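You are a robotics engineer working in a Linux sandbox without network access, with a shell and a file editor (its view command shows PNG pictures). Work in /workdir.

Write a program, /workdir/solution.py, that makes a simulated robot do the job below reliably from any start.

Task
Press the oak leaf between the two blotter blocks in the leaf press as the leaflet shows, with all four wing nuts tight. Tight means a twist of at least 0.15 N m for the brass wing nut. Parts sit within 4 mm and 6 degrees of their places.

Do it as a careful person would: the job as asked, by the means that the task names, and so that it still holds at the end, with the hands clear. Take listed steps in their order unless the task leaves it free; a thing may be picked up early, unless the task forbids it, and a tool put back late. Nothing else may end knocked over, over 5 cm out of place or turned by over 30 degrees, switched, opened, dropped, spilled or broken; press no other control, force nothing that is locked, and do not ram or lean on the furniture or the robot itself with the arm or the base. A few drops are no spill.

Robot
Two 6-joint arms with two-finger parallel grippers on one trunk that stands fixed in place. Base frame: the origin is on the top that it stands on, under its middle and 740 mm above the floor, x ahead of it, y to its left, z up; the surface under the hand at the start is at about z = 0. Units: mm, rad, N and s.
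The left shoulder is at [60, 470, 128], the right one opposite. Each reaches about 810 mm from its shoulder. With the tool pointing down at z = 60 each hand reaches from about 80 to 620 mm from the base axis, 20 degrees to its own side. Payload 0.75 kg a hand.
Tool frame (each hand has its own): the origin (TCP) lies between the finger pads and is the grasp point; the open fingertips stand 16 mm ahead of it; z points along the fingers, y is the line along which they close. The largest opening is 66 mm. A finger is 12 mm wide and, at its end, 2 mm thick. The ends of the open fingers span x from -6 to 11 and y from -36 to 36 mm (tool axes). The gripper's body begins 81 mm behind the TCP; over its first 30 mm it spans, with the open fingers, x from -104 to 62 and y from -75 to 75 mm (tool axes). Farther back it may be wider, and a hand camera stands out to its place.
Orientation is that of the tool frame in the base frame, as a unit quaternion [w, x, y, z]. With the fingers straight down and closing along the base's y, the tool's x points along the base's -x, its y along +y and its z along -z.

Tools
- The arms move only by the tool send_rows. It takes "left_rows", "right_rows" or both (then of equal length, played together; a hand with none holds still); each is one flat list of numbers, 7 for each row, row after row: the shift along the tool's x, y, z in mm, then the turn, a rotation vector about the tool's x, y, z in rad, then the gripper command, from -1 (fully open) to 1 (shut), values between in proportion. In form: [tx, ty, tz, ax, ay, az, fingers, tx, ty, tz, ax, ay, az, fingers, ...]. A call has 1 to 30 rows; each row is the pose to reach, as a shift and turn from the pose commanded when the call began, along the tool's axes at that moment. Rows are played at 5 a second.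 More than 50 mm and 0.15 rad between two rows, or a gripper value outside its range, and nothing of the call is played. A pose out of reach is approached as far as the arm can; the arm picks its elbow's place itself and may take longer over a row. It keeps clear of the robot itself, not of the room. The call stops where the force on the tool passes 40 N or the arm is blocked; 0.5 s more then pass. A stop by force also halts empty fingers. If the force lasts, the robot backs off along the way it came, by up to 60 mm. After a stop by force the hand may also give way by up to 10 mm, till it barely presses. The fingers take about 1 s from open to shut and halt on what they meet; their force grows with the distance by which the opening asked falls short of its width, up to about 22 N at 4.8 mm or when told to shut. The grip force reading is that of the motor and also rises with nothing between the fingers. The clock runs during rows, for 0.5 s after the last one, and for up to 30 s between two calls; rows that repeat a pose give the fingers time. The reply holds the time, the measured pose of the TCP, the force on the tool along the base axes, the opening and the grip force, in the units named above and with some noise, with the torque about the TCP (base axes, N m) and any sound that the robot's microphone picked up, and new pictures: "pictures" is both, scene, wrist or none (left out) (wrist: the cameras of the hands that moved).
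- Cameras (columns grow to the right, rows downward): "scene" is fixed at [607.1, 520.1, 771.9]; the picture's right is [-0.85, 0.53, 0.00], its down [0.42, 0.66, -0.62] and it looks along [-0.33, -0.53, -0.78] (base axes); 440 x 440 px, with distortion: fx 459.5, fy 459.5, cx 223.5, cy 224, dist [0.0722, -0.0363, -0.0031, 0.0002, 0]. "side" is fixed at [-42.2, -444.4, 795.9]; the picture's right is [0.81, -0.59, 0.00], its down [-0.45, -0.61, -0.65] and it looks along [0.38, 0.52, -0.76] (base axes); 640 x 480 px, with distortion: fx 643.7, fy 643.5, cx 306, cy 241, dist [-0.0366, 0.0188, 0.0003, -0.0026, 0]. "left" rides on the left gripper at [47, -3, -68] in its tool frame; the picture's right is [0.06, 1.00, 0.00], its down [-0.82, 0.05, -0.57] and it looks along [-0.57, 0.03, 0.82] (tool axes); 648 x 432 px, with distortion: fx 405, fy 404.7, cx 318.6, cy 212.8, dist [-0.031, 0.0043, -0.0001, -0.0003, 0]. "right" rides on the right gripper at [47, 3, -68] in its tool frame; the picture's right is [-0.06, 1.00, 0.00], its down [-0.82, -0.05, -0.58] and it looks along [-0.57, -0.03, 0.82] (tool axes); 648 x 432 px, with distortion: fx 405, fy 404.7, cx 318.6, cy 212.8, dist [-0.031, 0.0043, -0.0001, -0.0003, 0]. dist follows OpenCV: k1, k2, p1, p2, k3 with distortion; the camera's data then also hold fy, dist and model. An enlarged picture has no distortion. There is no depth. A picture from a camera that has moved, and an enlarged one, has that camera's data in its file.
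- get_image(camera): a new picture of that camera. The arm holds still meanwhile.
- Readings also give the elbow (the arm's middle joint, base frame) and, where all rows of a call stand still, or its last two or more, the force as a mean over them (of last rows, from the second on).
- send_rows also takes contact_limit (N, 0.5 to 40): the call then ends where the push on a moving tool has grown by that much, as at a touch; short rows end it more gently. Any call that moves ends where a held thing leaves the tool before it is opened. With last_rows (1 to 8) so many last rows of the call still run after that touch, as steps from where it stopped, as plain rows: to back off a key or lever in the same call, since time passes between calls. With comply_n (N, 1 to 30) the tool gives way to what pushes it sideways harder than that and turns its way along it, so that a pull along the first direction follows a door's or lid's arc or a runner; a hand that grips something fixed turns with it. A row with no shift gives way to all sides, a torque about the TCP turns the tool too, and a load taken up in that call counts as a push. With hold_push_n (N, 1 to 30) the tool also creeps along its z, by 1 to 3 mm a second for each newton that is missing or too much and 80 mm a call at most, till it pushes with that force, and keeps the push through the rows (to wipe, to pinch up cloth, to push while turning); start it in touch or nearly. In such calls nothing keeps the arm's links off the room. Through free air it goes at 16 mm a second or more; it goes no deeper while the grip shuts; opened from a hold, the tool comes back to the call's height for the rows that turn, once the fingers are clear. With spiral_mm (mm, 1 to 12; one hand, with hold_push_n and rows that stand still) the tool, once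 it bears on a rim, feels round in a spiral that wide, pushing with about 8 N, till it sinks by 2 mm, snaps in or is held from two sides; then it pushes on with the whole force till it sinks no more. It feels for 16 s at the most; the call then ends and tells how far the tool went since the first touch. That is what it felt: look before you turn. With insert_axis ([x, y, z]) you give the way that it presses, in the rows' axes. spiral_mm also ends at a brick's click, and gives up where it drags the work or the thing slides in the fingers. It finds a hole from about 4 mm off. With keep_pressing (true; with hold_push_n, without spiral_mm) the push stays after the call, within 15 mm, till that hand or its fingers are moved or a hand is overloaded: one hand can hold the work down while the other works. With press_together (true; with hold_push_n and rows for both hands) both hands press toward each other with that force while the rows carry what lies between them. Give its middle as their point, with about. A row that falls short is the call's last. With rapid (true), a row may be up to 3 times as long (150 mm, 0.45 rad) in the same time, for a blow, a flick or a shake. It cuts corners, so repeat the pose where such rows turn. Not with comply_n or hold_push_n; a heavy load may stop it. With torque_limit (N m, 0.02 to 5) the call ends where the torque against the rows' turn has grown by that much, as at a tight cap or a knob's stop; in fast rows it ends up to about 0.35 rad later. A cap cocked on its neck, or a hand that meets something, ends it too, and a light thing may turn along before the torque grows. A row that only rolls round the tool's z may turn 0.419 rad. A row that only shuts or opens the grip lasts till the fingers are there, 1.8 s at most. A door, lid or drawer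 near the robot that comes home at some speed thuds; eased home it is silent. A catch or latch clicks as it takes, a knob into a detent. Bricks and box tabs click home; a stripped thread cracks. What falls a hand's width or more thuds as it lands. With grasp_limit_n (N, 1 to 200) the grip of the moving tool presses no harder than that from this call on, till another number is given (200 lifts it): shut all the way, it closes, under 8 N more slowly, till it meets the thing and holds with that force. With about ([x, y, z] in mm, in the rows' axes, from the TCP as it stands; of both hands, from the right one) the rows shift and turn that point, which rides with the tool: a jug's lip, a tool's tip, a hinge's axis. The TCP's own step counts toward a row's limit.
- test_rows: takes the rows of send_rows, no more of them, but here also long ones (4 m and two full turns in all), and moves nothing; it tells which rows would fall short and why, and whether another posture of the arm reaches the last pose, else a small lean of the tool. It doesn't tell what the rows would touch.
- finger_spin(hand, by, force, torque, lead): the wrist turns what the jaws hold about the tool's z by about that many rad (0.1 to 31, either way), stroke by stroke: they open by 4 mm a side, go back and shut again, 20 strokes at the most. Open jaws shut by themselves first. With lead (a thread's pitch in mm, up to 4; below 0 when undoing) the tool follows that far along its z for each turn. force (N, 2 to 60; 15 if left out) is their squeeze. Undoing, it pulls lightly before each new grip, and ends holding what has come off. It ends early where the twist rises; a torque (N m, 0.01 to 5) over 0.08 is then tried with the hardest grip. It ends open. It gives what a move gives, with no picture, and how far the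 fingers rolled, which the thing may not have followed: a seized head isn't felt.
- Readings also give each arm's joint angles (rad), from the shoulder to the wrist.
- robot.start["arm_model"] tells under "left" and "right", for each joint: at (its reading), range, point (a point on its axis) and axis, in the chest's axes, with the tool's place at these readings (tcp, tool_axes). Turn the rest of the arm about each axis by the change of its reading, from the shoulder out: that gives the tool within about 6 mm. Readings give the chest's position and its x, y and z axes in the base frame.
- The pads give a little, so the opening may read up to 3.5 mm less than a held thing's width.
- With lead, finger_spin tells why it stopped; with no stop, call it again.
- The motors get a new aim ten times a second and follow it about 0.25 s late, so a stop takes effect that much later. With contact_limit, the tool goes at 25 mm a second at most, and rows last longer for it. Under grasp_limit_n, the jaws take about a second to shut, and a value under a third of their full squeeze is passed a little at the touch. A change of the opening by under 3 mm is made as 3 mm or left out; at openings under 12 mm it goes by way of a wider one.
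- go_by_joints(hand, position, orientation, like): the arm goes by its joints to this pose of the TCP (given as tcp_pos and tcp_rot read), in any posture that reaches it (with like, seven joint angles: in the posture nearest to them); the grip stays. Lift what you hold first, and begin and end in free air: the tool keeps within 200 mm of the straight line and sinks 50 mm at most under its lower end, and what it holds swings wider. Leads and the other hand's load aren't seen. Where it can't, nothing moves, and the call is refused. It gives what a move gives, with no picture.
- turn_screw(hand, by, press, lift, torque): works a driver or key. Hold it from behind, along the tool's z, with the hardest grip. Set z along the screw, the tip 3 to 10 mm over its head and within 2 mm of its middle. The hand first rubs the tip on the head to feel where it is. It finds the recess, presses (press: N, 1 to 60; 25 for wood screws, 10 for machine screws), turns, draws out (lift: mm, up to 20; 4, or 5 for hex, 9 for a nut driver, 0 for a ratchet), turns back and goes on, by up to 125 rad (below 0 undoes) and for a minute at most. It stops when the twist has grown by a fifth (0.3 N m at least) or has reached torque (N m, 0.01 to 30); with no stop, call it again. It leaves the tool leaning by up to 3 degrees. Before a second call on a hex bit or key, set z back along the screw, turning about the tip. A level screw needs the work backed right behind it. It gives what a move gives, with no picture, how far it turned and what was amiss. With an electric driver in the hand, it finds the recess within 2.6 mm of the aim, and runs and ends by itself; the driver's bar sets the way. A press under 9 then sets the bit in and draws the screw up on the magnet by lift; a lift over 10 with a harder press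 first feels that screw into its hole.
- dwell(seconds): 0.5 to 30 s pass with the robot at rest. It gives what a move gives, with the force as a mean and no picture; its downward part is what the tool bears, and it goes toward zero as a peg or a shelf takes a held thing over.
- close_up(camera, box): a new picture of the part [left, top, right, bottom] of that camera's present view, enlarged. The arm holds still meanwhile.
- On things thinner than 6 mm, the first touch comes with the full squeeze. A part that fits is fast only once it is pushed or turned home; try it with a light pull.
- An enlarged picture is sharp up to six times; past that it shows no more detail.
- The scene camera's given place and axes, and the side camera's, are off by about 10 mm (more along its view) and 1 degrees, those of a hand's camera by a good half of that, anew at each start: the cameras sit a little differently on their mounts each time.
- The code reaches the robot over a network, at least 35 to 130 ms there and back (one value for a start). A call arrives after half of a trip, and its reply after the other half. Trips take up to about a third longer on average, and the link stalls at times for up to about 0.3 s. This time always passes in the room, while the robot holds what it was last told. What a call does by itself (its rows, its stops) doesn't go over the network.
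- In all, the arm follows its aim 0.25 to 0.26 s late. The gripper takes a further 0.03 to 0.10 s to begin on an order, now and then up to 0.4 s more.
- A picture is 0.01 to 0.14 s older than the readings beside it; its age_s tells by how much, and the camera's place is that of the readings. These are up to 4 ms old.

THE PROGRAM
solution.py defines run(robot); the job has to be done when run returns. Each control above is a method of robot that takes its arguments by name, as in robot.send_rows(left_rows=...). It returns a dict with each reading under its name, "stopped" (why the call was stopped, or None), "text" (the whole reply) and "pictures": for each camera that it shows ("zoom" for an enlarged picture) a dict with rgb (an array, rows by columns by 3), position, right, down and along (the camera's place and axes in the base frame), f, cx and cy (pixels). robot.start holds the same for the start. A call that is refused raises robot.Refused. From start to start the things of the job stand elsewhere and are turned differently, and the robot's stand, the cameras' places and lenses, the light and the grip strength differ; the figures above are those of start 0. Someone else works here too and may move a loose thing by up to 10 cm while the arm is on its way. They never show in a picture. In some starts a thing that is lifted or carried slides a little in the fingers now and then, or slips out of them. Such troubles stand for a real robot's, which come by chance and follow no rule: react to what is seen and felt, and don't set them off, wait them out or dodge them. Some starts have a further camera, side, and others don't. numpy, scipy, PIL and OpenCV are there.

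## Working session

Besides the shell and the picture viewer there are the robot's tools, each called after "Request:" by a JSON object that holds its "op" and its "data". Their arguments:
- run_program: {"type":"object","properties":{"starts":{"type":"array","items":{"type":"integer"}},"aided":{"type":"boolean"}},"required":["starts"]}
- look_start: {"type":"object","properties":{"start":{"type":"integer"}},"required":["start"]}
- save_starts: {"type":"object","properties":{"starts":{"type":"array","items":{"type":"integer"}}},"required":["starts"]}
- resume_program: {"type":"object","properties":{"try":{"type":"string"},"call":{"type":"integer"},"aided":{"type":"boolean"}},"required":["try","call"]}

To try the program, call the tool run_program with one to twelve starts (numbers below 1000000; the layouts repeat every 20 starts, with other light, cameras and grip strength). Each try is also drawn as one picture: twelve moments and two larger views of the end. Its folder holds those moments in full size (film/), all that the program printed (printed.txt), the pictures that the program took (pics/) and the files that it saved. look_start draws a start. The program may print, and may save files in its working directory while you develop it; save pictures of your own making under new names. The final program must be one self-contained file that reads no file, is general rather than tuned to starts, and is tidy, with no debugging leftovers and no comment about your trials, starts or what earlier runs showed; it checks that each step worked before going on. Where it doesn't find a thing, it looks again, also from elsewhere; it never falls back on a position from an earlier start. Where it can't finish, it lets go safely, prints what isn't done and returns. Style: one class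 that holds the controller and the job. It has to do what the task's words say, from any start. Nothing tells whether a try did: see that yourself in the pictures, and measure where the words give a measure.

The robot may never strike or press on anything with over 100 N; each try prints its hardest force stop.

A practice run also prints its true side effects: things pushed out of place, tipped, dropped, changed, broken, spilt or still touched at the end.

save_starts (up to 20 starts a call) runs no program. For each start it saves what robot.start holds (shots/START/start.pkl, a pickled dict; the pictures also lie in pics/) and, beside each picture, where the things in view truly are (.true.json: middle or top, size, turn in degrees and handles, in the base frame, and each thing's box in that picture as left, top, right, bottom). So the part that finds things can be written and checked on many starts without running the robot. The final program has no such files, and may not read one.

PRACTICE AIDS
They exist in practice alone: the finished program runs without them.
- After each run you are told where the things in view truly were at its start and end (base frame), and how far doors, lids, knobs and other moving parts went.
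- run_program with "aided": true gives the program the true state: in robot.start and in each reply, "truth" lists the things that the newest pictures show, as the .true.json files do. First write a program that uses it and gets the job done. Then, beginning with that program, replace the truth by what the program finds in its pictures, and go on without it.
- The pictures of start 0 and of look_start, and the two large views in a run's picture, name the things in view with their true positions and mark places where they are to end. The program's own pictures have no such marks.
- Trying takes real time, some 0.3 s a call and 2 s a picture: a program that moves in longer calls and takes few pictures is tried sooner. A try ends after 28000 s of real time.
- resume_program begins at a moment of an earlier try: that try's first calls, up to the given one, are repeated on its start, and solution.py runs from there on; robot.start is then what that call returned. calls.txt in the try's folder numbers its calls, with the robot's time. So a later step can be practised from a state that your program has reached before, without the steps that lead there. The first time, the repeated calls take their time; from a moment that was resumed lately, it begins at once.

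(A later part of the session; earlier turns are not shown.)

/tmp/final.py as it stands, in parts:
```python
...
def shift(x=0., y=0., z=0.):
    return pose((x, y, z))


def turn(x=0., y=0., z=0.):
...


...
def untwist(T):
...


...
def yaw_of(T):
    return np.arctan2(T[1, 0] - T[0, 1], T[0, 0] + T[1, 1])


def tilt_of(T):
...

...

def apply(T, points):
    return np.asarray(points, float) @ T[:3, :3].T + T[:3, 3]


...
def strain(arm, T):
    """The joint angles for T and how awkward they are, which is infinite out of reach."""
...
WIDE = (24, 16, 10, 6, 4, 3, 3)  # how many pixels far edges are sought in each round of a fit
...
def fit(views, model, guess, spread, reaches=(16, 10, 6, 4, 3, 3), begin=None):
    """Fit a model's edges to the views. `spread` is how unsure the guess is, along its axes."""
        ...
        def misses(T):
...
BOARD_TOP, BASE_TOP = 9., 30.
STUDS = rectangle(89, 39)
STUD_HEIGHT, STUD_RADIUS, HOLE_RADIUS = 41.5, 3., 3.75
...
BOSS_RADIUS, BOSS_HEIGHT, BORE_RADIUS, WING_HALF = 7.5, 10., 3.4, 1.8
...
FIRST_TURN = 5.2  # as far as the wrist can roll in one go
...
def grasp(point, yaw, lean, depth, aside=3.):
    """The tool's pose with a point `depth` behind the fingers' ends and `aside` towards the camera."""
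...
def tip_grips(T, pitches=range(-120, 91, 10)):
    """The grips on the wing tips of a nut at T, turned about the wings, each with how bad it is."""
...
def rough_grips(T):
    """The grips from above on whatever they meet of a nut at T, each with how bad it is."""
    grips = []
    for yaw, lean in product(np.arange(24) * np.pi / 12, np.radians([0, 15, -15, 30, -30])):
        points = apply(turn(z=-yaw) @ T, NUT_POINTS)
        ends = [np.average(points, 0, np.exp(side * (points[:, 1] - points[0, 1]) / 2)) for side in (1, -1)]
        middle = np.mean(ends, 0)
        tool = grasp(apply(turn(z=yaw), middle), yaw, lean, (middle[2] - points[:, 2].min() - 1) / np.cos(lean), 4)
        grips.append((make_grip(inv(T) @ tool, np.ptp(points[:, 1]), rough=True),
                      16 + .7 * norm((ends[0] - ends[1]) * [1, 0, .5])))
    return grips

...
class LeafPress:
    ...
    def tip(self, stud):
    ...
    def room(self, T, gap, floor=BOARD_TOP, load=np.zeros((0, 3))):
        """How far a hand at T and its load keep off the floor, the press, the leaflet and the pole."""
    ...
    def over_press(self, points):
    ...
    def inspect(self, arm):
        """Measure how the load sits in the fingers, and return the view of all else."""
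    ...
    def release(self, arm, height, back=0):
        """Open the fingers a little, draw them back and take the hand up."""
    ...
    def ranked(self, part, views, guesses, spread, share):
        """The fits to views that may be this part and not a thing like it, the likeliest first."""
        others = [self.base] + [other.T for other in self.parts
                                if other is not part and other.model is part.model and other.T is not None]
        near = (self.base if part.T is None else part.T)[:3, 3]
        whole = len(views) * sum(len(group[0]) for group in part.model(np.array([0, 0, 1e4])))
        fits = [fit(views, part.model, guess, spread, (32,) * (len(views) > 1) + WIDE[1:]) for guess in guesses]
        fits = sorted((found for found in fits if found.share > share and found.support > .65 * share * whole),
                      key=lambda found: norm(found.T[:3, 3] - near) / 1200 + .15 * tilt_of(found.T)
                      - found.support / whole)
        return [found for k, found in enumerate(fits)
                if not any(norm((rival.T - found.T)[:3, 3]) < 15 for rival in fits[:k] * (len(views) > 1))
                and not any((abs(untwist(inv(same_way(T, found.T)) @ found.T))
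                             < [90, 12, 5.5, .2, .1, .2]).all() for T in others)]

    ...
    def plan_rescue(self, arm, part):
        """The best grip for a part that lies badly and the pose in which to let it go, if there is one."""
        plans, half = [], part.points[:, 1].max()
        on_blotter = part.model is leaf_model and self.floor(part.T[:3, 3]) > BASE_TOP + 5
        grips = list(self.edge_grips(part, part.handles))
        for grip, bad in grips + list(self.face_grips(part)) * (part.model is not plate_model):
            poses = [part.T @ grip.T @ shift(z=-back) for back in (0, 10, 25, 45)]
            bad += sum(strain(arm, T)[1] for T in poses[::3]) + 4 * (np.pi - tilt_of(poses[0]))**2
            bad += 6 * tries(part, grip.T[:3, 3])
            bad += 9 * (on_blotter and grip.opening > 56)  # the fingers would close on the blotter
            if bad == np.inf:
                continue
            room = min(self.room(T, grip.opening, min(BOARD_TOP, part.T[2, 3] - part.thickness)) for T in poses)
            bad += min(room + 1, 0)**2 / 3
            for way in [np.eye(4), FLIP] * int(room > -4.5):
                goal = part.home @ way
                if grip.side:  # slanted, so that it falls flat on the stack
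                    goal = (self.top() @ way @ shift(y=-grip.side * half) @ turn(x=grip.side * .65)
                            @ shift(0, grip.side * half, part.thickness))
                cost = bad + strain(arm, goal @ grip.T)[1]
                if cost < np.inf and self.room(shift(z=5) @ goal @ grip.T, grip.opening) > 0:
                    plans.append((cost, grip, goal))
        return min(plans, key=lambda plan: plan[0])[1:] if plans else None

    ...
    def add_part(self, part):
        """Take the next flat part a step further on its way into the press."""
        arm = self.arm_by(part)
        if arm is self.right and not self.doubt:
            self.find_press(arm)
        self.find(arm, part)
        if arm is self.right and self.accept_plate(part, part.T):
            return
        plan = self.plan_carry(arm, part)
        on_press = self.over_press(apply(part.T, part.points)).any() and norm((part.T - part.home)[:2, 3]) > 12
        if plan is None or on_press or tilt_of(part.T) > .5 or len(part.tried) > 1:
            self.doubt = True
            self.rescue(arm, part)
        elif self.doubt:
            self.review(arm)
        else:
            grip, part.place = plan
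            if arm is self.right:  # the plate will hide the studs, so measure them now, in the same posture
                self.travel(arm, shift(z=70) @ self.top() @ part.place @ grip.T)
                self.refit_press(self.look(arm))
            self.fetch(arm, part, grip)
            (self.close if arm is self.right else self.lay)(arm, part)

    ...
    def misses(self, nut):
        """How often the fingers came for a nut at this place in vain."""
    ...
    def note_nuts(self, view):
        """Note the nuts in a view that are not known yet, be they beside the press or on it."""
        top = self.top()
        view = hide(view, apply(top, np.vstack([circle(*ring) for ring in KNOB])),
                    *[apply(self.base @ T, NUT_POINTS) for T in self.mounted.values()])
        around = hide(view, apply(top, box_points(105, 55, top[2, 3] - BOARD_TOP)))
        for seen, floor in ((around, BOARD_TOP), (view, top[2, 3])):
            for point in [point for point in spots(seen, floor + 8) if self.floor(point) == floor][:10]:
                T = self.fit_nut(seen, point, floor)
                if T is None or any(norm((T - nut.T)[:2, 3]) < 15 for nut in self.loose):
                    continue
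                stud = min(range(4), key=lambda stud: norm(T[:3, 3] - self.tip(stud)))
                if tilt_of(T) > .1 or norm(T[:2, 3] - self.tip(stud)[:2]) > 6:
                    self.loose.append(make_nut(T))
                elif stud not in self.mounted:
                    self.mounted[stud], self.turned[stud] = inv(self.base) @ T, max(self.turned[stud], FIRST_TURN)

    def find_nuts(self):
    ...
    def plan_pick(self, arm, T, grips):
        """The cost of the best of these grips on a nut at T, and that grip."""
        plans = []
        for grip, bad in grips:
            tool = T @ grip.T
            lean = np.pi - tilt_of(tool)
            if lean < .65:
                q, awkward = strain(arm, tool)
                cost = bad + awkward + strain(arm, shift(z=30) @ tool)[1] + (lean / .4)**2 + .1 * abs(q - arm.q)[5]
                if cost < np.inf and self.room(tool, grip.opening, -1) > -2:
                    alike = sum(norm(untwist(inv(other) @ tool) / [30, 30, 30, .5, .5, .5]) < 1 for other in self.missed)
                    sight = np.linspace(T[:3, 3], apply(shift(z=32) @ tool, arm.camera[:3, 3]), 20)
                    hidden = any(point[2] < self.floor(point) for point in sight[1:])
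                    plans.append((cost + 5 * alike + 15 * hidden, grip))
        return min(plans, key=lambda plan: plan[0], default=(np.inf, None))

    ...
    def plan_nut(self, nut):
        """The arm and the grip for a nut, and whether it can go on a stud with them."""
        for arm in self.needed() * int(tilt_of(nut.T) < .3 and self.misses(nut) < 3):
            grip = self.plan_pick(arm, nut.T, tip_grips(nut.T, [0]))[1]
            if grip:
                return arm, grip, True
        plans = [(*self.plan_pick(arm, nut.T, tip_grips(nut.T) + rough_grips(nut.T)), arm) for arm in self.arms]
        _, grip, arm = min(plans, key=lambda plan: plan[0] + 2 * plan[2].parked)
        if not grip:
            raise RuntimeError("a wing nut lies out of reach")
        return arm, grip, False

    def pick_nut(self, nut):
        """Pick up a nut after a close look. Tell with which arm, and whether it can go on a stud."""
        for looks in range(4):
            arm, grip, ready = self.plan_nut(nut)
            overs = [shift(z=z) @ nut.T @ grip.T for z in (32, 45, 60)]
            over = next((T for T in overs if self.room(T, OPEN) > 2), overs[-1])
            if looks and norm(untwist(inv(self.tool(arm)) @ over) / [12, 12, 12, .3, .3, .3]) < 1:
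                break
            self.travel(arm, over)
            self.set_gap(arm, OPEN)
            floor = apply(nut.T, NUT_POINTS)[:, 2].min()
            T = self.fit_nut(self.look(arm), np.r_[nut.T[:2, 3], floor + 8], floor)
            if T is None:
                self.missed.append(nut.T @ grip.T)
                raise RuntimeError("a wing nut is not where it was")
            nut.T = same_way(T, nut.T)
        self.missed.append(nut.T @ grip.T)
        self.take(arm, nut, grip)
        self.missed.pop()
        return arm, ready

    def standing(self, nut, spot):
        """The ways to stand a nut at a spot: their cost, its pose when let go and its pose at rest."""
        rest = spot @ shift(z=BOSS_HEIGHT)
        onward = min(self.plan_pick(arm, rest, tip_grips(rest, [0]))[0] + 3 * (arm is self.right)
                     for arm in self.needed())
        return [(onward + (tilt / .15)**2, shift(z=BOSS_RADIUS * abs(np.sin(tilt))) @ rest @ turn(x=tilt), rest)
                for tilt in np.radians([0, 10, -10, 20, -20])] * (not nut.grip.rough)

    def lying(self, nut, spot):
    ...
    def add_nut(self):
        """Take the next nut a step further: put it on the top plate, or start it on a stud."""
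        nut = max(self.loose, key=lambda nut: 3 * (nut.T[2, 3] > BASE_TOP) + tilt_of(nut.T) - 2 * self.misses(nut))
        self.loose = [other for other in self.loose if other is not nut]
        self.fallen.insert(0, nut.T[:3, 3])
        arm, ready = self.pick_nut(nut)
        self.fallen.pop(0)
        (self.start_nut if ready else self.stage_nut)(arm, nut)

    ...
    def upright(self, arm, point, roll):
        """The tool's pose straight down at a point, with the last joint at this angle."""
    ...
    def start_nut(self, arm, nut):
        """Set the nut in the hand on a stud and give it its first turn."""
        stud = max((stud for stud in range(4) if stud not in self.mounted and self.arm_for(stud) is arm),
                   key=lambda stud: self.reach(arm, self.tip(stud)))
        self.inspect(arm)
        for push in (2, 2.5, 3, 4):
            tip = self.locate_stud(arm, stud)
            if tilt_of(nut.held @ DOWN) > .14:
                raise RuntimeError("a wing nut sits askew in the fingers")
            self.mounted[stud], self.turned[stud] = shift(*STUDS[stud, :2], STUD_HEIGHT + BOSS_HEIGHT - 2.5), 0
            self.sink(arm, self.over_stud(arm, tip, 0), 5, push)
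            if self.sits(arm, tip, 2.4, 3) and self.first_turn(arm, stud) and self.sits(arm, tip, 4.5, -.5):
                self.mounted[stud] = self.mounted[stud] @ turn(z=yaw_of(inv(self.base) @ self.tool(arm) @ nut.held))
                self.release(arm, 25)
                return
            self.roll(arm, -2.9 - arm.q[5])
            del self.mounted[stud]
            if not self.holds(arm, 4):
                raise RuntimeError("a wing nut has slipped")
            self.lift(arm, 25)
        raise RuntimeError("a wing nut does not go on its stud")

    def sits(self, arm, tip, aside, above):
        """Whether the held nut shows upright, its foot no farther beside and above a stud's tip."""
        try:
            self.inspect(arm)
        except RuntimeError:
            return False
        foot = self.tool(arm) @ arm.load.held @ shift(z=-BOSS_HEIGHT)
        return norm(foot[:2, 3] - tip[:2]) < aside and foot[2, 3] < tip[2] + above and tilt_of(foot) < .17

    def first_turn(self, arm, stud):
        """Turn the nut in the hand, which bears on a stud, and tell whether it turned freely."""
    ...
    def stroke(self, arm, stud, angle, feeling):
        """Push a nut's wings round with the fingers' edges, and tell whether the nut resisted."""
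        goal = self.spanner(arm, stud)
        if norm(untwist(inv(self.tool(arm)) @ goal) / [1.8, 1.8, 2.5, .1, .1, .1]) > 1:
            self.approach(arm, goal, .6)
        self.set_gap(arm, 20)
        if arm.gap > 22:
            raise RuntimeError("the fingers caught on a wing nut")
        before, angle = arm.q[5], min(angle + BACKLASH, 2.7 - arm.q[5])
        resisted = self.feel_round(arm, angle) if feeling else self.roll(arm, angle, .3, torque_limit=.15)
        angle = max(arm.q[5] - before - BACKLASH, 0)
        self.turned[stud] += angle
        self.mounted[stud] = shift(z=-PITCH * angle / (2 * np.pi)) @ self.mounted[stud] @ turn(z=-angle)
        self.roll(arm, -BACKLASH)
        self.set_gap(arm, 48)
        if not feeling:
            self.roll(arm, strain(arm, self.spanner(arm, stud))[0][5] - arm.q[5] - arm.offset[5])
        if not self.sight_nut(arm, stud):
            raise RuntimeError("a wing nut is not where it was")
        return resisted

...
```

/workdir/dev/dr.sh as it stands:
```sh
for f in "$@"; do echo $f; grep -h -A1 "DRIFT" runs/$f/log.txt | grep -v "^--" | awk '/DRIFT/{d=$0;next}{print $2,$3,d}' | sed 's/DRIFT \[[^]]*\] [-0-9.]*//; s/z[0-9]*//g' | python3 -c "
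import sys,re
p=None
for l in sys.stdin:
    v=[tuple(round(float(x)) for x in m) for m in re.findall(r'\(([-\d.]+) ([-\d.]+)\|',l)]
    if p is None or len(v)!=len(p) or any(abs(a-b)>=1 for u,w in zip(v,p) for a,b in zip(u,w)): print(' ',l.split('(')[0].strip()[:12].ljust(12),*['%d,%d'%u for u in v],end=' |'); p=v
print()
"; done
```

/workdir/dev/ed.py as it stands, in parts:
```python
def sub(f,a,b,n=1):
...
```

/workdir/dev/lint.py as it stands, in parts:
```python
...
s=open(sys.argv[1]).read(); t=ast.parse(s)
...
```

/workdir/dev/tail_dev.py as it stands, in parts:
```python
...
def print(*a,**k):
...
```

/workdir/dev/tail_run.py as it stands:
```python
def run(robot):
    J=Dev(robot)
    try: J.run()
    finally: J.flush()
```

```bash
cd /workdir && python3 - <<'E'
import sys; sys.path.insert(0,'dev')
from ed import sub
sub('p3_models.py','''        tool = grasp(apply(turn(z=yaw), middle), yaw, lean, (middle[2] - points[:, 2].min() - 1) / np.cos(lean), 4)
''','''        depth = (middle[2] - points[:, 2].min() - 1) / np.cos(lean)
        tool = grasp(apply(turn(z=yaw), middle), yaw, lean, depth, 4)
''')
sub('p6_job.py','''        fits = [fit(views, part.model, guess, spread, (32,) * (len(views) > 1) + WIDE[1:]) for guess in guesses]
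        fits = sorted((found for found in fits if found.share > share and found.support > .65 * share * whole),
                      key=lambda found: norm(found.T[:3, 3] - near) / 1200 + .15 * tilt_of(found.T)
                      - found.support / whole)
''','''        reaches = (32,) * (len(views) > 1) + WIDE[1:]
        fits = [fit(views, part.model, guess, spread, reaches) for guess in guesses]
        fits = [found for found in fits if found.share > share and found.support > .65 * share * whole]
        fits.sort(key=lambda found: norm(found.T[:3, 3] - near) / 1200 + .15 * tilt_of(found.T)
                  - found.support / whole)
''')
sub('p6_job.py','''            room = min(self.room(T, grip.opening, min(BOARD_TOP, part.T[2, 3] - part.thickness)) for T in poses)
''','''            room = min(self.room(T, grip.opening, floor) for T in poses)
''')
sub('p6_job.py','''        plans, half = [], part.points[:, 1].max()
''','''        plans, half, floor = [], part.points[:, 1].max(), min(BOARD_TOP, part.T[2, 3] - part.thickness)
''')
sub('p6_job.py','''        on_press = self.over_press(apply(part.T, part.points)).any() and norm((part.T - part.home)[:2, 3]) > 12
''','''        at_home = norm((part.T - part.home)[:2, 3]) <= 12
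        on_press = self.over_press(apply(part.T, part.points)).any() and not at_home
''')
sub('p7_nuts.py','''                    self.mounted[stud], self.turned[stud] = inv(self.base) @ T, max(self.turned[stud], FIRST_TURN)
''','''                    self.mounted[stud] = inv(self.base) @ T
                    self.turned[stud] = max(self.turned[stud], FIRST_TURN)
''')
sub('p7_nuts.py','''                cost = bad + awkward + strain(arm, shift(z=30) @ tool)[1] + (lean / .4)**2 + .1 * abs(q - arm.q)[5]
''','''                awkward += strain(arm, shift(z=30) @ tool)[1]
                cost = bad + awkward + (lean / .4)**2 + .1 * abs(q - arm.q)[5]
''')
sub('p7_nuts.py','''                    alike = sum(norm(untwist(inv(other) @ tool) / [30, 30, 30, .5, .5, .5]) < 1 for other in self.missed)
''','''                    alike = sum(is_near(tool, other, 30, .5) for other in self.missed)
''')
sub('p7_nuts.py','''if looks and norm(untwist(inv(self.tool(arm)) @ over) / [12, 12, 12, .3, .3, .3]) < 1:''','''if looks and is_near(over, self.tool(arm), 12, .3):''')
sub('p7_nuts.py','''if norm(untwist(inv(self.tool(arm)) @ goal) / [1.8, 1.8, 2.5, .1, .1, .1]) > 1:''','''if not is_near(goal, self.tool(arm), [1.8, 1.8, 2.5], .1):''')
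sub('p1_geom.py','''def apply(T, points):''','''def is_near(T, other, distance, angle):
    """Whether a pose lies within this distance and angle of another, along that one's axes."""
    error = untwist(inv(other) @ T)
    return np.hypot(norm(error[:3] / distance), norm(error[3:] / angle)) < 1


def apply(T, points):''')
sub('p7_nuts.py','''        plans = [(*self.plan_pick(arm, nut.T, tip_grips(nut.T) + rough_grips(nut.T)), arm) for arm in self.arms]
''','''        grips = tip_grips(nut.T) + rough_grips(nut.T)
        plans = [(*self.plan_pick(arm, nut.T, grips), arm) for arm in self.arms]
''')
sub('p7_nuts.py','''        return [(onward + (tilt / .15)**2, shift(z=BOSS_RADIUS * abs(np.sin(tilt))) @ rest @ turn(x=tilt), rest)
                for tilt in np.radians([0, 10, -10, 20, -20])] * (not nut.grip.rough)
''','''        tilts = [] if nut.grip.rough else np.radians([0, 10, -10, 20, -20])
        return [(onward + (tilt / .15)**2, shift(z=BOSS_RADIUS * abs(np.sin(tilt))) @ rest @ turn(x=tilt),
                 rest) for tilt in tilts]
''')
sub('p7_nuts.py','''        nut = max(self.loose, key=lambda nut: 3 * (nut.T[2, 3] > BASE_TOP) + tilt_of(nut.T) - 2 * self.misses(nut))
''','''        nut = max(self.loose,
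                  key=lambda nut: 3 * (nut.T[2, 3] > BASE_TOP) + tilt_of(nut.T) - 2 * self.misses(nut))
''')
sub('p7_nuts.py','''            self.mounted[stud], self.turned[stud] = shift(*STUDS[stud, :2], STUD_HEIGHT + BOSS_HEIGHT - 2.5), 0
''','''            seat = shift(*STUDS[stud, :2], STUD_HEIGHT + BOSS_HEIGHT - 2.5)
            self.mounted[stud], self.turned[stud] = seat, 0
''')
sub('p7_nuts.py','''self.mounted[stud] = self.mounted[stud] @ turn(z=yaw_of(inv(self.base) @ self.tool(arm) @ nut.held))''','''self.mounted[stud] = seat @ turn(z=yaw_of(inv(self.base) @ self.tool(arm) @ nut.held))''')
sub('dev/final.py',"s+='\\n\\ndef run","s=s.replace(' rgb=rgb,\\n','\\n')\ns+='\\n\\ndef run")
E
python3 dev/final.py /tmp/final.py; python3 dev/lint.py /tmp/final.py | head -5
python3 - <<'E'
import glob,re
ok=[];bad=[]
for f in sorted(glob.glob('/workdir/runs/0[56][34579]_start*/log.txt')):
    if f.split('/')[3][:3] not in('057','063','064','065'): continue
    L=[re.sub(r'\s+',' ',l) for l in open(f)]
    for i,l in enumerate(L):
        if l.startswith(' sunk') and L[i-2].startswith(' stud'):
            nx=L[i+1:i+7]; sits=[x for x in nx[:2] if x.startswith(' sits')]
            if not sits: bad.append((f.split('/')[3],'nosit',l,nx[:2])); continue
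            nr=[x for x in nx[:5] if x.startswith(' not rolled')]
            v=[float(x) for x in re.findall(r'-?\d+\.?\d*',sits[0])]
            (bad if nr else ok).append((f.split('/')[3],v,nr, [x for x in nx[2:4] if x.startswith(' sits')]))
import numpy as np
A=np.array([o[1] for o in ok]); print(len(ok),'lat',np.percentile(np.hypot(A[:,0],A[:,1]),[50,75,90,100]),'z',np.percentile(A[:,2],[10,50,90]),'tilt',np.percentile(A[:,3],[50,75,90,100]))
for b in bad: print(*b)
E
```

```text
1786 lines; longest 110
unused in leaf_model {'eye'}
unused def __init__
no doc: ['pose', 'shift', 'turn', 'untwist', 'level', 'yaw_of', 'tilt_of', 'levelled', 'wrap', 'apply', 'forward', 'project', 'sample', 'visible', 'rectangle', 'circle', 'best', 'stud_edges', 'base_model', 'blotter_model', 'leaf_model', 'plate_model', 'knob_edges', 'nut_solids', 'nut_model', 'box_points', 'make_blotter', 'make_leaf', 'make_plate', 'make_nut', 'run', 'flatten', '__init__', 'read', 'lift', 'set_gap', 'closed', 'tip', 'cross', 'park', 'base_candidates', 'over_press', 'nearest', 'farthest', 'misses', 'miss', 'cost', 'residuals', 'height']
122 lat [0.68373282 1.02292384 1.31928556 2.28954144] z [-2.41  -1.51  -0.156] tilt [1. 2. 3. 7.]
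057_start75 [1.14, -1.37, -0.58, 2.0] [' not rolled 33.7 5.196358268633003 '] [' sits [-0.63 -0.55 -0.34] 8 ']
063_start77 [0.67, -2.14, 0.51, 2.0] [' not rolled 33.5 5.198105512779388 '] [' sits [ 2.41 -0.08 1.12] 4 ']
064_start102 [1.03, 2.19, 1.04, 4.0] [' not rolled 35.4 0 '] []
064_start106 [0.98, 0.74, 0.05, 1.0] [' not rolled 14.0 4.47064564593449 '] []
064_start111 [0.9, -0.21, 0.67, 3.0] [' not rolled 0.0 1.3282202750906356 '] []
065_start100 [0.54, 1.85, 1.12, 5.0] [' not rolled 14.3 1.813207114371712 '] []
065_start120 [1.87, 0.78, 0.61, 2.0] [' not rolled 0.0 0.9401155023806695 '] []
```

```bash
cd /workdir && cat > dev/sits.py <<'E'
import glob,re,sys,numpy as np
rows=[]
for f in sorted(glob.glob('/workdir/runs/*_start*/log.txt')):
    r=f.split('/')[3]
    if r[:3] not in sys.argv[2:]: continue
    L=[re.sub(r'\s+',' ',l) for l in open(f)]; num=lambda s:[float(x) for x in re.findall(r'-?\d+\.?\d*',s)]
    for i,l in enumerate(L):
        if l.startswith(' sunk') and L[i-2].startswith(' stud'):
            nx=L[i+1:i+6]; s=[x for x in nx[:4] if x.startswith(' sits')]; nr=[x for x in nx if x.startswith(' not rolled')]
            if s: rows.append((num(s[0])[2],r,L[i-2].split()[1],num(L[i-1])[:3],num(l)[:3],num(s[0]),[num(x) for x in s[1:]],[x[11:22] for x in nr[:1]]))
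print(len(rows))
for r in sorted(rows):
    if r[0]>float(sys.argv[1]) or r[-1]: print(*r[1:])
E
python3 dev/sits.py -.6 057 063 064 065
```

```text
129
057_start75 2 [0.43, -0.41, -0.88] [1.56, -0.56, 0.6] [1.14, -1.37, -0.58, 2.0] [[-0.63, -0.55, -0.34, 8.0]] [' 33.7 5.196']
063_start64 1 [-0.04, -0.08, -2.51] [-0.19, 0.06, 1.03] [-0.31, -0.38, -0.56, 5.0] [[-1.15, 0.64, -2.15, 1.0]] []
064_start104 0 [0.05, -0.35, -2.93] [0.49, -0.51, 0.48] [0.61, -0.34, -0.56, 1.0] [[1.26, 0.48, -1.02, 1.0]] []
064_start104 2 [1.0, 0.22, -2.25] [0.12, 0.56, 0.69] [0.35, -0.29, -0.56, 1.0] [[-0.63, 0.25, -1.67, 0.0]] []
065_start104 1 [0.31, -0.52, -3.45] [-0.3, 0.56, 0.43] [0.13, -0.6, -0.47, 1.0] [[-1.24, 0.14, -1.18, 1.0]] []
064_start104 1 [0.03, -0.04, -2.39] [0.11, 0.03, 0.57] [0.08, 0.05, -0.43, 1.0] [[-0.95, 0.64, -1.1, 1.0]] []
065_start104 0 [0.49, -0.49, -4.68] [0.46, -0.91, -0.77] [1.01, -0.23, -0.43, 1.0] [[2.0, 0.43, -1.27, 1.0]] []
064_start107 3 [0.27, 0.21, -4.24] [0.39, 0.49, -0.9] [-0.07, -0.48, -0.4, 2.0] [[-0.7, -0.06, -1.98, 0.0]] []
065_start104 3 [0.51, -0.27, -2.95] [-0.38, -0.27, -0.04] [0.31, 0.42, -0.33, 1.0] [[1.35, 1.53, -0.83, 1.0]] []
057_start61 3 [0.04, -0.4, -5.28] [-0.21, -0.63, 0.15] [0.38, 0.79, -0.21, 3.0] [[1.76, 1.24, -2.04, 1.0]] []
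064_start102 0 [0.31, -0.39, -2.16] [0.4, -0.61, -0.04] [-0.33, 0.52, -0.15, 7.0] [[-2.03, -0.79, -2.99, 1.0]] []
057_start71 1 [0.24, -0.45, -6.6] [-0.68, 0.48, 1.18] [-0.22, -0.76, -0.1, 2.0] [[-1.54, -0.61, -1.38, 1.0]] []
064_start106 1 [0.53, 0.14, -3.0] [1.16, 0.19, -0.01] [0.98, 0.74, 0.05, 1.0] [] [' 14.0 4.470']
065_start116 2 [0.05, -0.23, -4.62] [0.81, -0.17, -0.1] [0.31, -0.7, 0.15, 2.0] [[0.96, 0.2, -0.69, 1.0]] []
065_start116 0 [-0.69, -0.08, -4.74] [0.16, 0.11, 0.25] [-0.01, 0.14, 0.18, 2.0] [[-1.1, 0.34, -1.31, 1.0]] []
064_start106 2 [-0.02, -0.3, -3.48] [0.99, 0.32, -0.06] [1.38, 0.41, 0.19, 2.0] [[-1.78, 0.52, -2.92, 0.0]] []
063_start76 2 [-0.17, -0.71, -6.23] [-1.2, -0.65, -1.49] [0.67, -0.06, 0.25, 1.0] [[1.43, 0.54, -0.75, 1.0]] []
063_start76 0 [1.3, -0.46, -4.58] [1.03, -0.12, -0.88] [-0.32, 0.28, 0.36, 2.0] [[-1.25, 0.71, -1.03, 1.0]] []
057_start63 2 [1.39, -0.29, -4.03] [1.55, -0.97, -0.12] [1.4, -1.26, 0.5, 2.0] [[1.43, 0.67, -2.94, 1.0]] []
063_start77 0 [0.43, -0.67, -3.55] [2.09, -0.31, 0.08] [0.67, -2.14, 0.51, 2.0] [[2.41, -0.08, 1.12, 4.0]] [' 33.5 5.198']
063_start95 3 [-0.35, 0.26, -4.95] [-1.01, 0.75, -0.64] [-0.97, 1.13, 0.57, 3.0] [[0.87, 0.55, -2.13, 1.0]] []
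065_start120 2 [0.53, 0.18, -4.18] [2.3, 0.18, -0.4] [1.87, 0.78, 0.61, 2.0] [] [' 0.0 0.9401']
064_start111 1 [0.15, -0.34, -6.73] [0.63, 0.58, -0.01] [0.9, -0.21, 0.67, 3.0] [] [' 0.0 1.3282']
064_start102 0 [0.41, 0.15, -2.54] [2.86, -0.71, -0.17] [1.03, 2.19, 1.04, 4.0] [] [' 35.4 0 ']
063_start69 2 [0.2, -0.16, -5.17] [0.05, 0.46, -0.11] [0.5, -0.15, 1.12, 2.0] [[-1.51, -0.7, -3.52, 1.0]] []
065_start100 3 [0.0, -0.23, 0.0] [1.8, -1.26, -0.88] [0.54, 1.85, 1.12, 5.0] [] [' 14.3 1.813']
064_start108 2 [0.2, -0.08, -5.28] [1.88, -0.51, -0.74] [1.05, 1.58, 1.28, 3.0] [[0.35, 0.97, -2.13, 0.0]] []
064_start101 1 [0.77, 0.53, -1.77] [1.55, -0.04, 0.54] [0.92, 0.66, 1.38, 7.0] [[0.44, -0.25, -2.82, 1.0]] []
064_start104 3 [0.82, 0.21, -6.91] [2.11, -1.37, -2.59] [1.78, -1.44, 2.48, 3.0] [[2.05, 0.11, -0.85, 1.0]] []
```

```bash
cd /workdir && python3 - <<'E'
import sys; sys.path.insert(0,'dev')
from ed import sub
sub('p7_nuts.py','''        for push in (2, 2.5, 3, 4):
''','''        for push, slack in ((2, 1.1), (2.5, 1.3), (3, 2), (3.5, 5), (4, 5)):
''')
sub('p7_nuts.py','''            if self.sits(arm, tip, 2.4, 3) and self.first_turn(arm, stud) and self.sits(arm, tip, 4.5, -.5):
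                self.mounted[stud] = seat @ turn(z=yaw_of(inv(self.base) @ self.tool(arm) @ nut.held))
                self.release(arm, 25)
                return
''','''            aside, above = self.seating(arm, tip)
            if aside < 2.4 and aside + above < slack and self.first_turn(arm, stud):  # not on the rim
                aside, above = self.seating(arm, tip)
                if aside < 4.5 and above < -.5:
                    self.mounted[stud] = seat @ turn(z=yaw_of(inv(self.base) @ self.tool(arm) @ nut.held))
                    self.release(arm, 25)
                    return
''')
sub('p7_nuts.py','''    def sits(self, arm, tip, aside, above):
        """Whether the held nut shows upright, its foot no farther beside and above a stud's tip."""
        try:
            self.inspect(arm)
        except RuntimeError:
            return False
''','''    def seating(self, arm, tip):
        """How far the held nut's foot is beside and above a stud's tip, provided it shows upright."""
        try:
            self.inspect(arm)
        except RuntimeError:
            return np.inf, np.inf
''')
sub('p7_nuts.py','''        return norm(foot[:2, 3] - tip[:2]) < aside and foot[2, 3] < tip[2] + above and tilt_of(foot) < .17
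''','''        return norm(foot[:2, 3] - tip[:2]) if tilt_of(foot) < .17 else np.inf, foot[2, 3] - tip[2]
''')
E
grep -n "\.sits(" p*.py dev/tail*.py; python3 dev/final.py /tmp/final.py; python3 dev/build.py dev/tail_dev.py dev/tail_run.py
```

```text
1789 lines; longest 110
1907 lines
```

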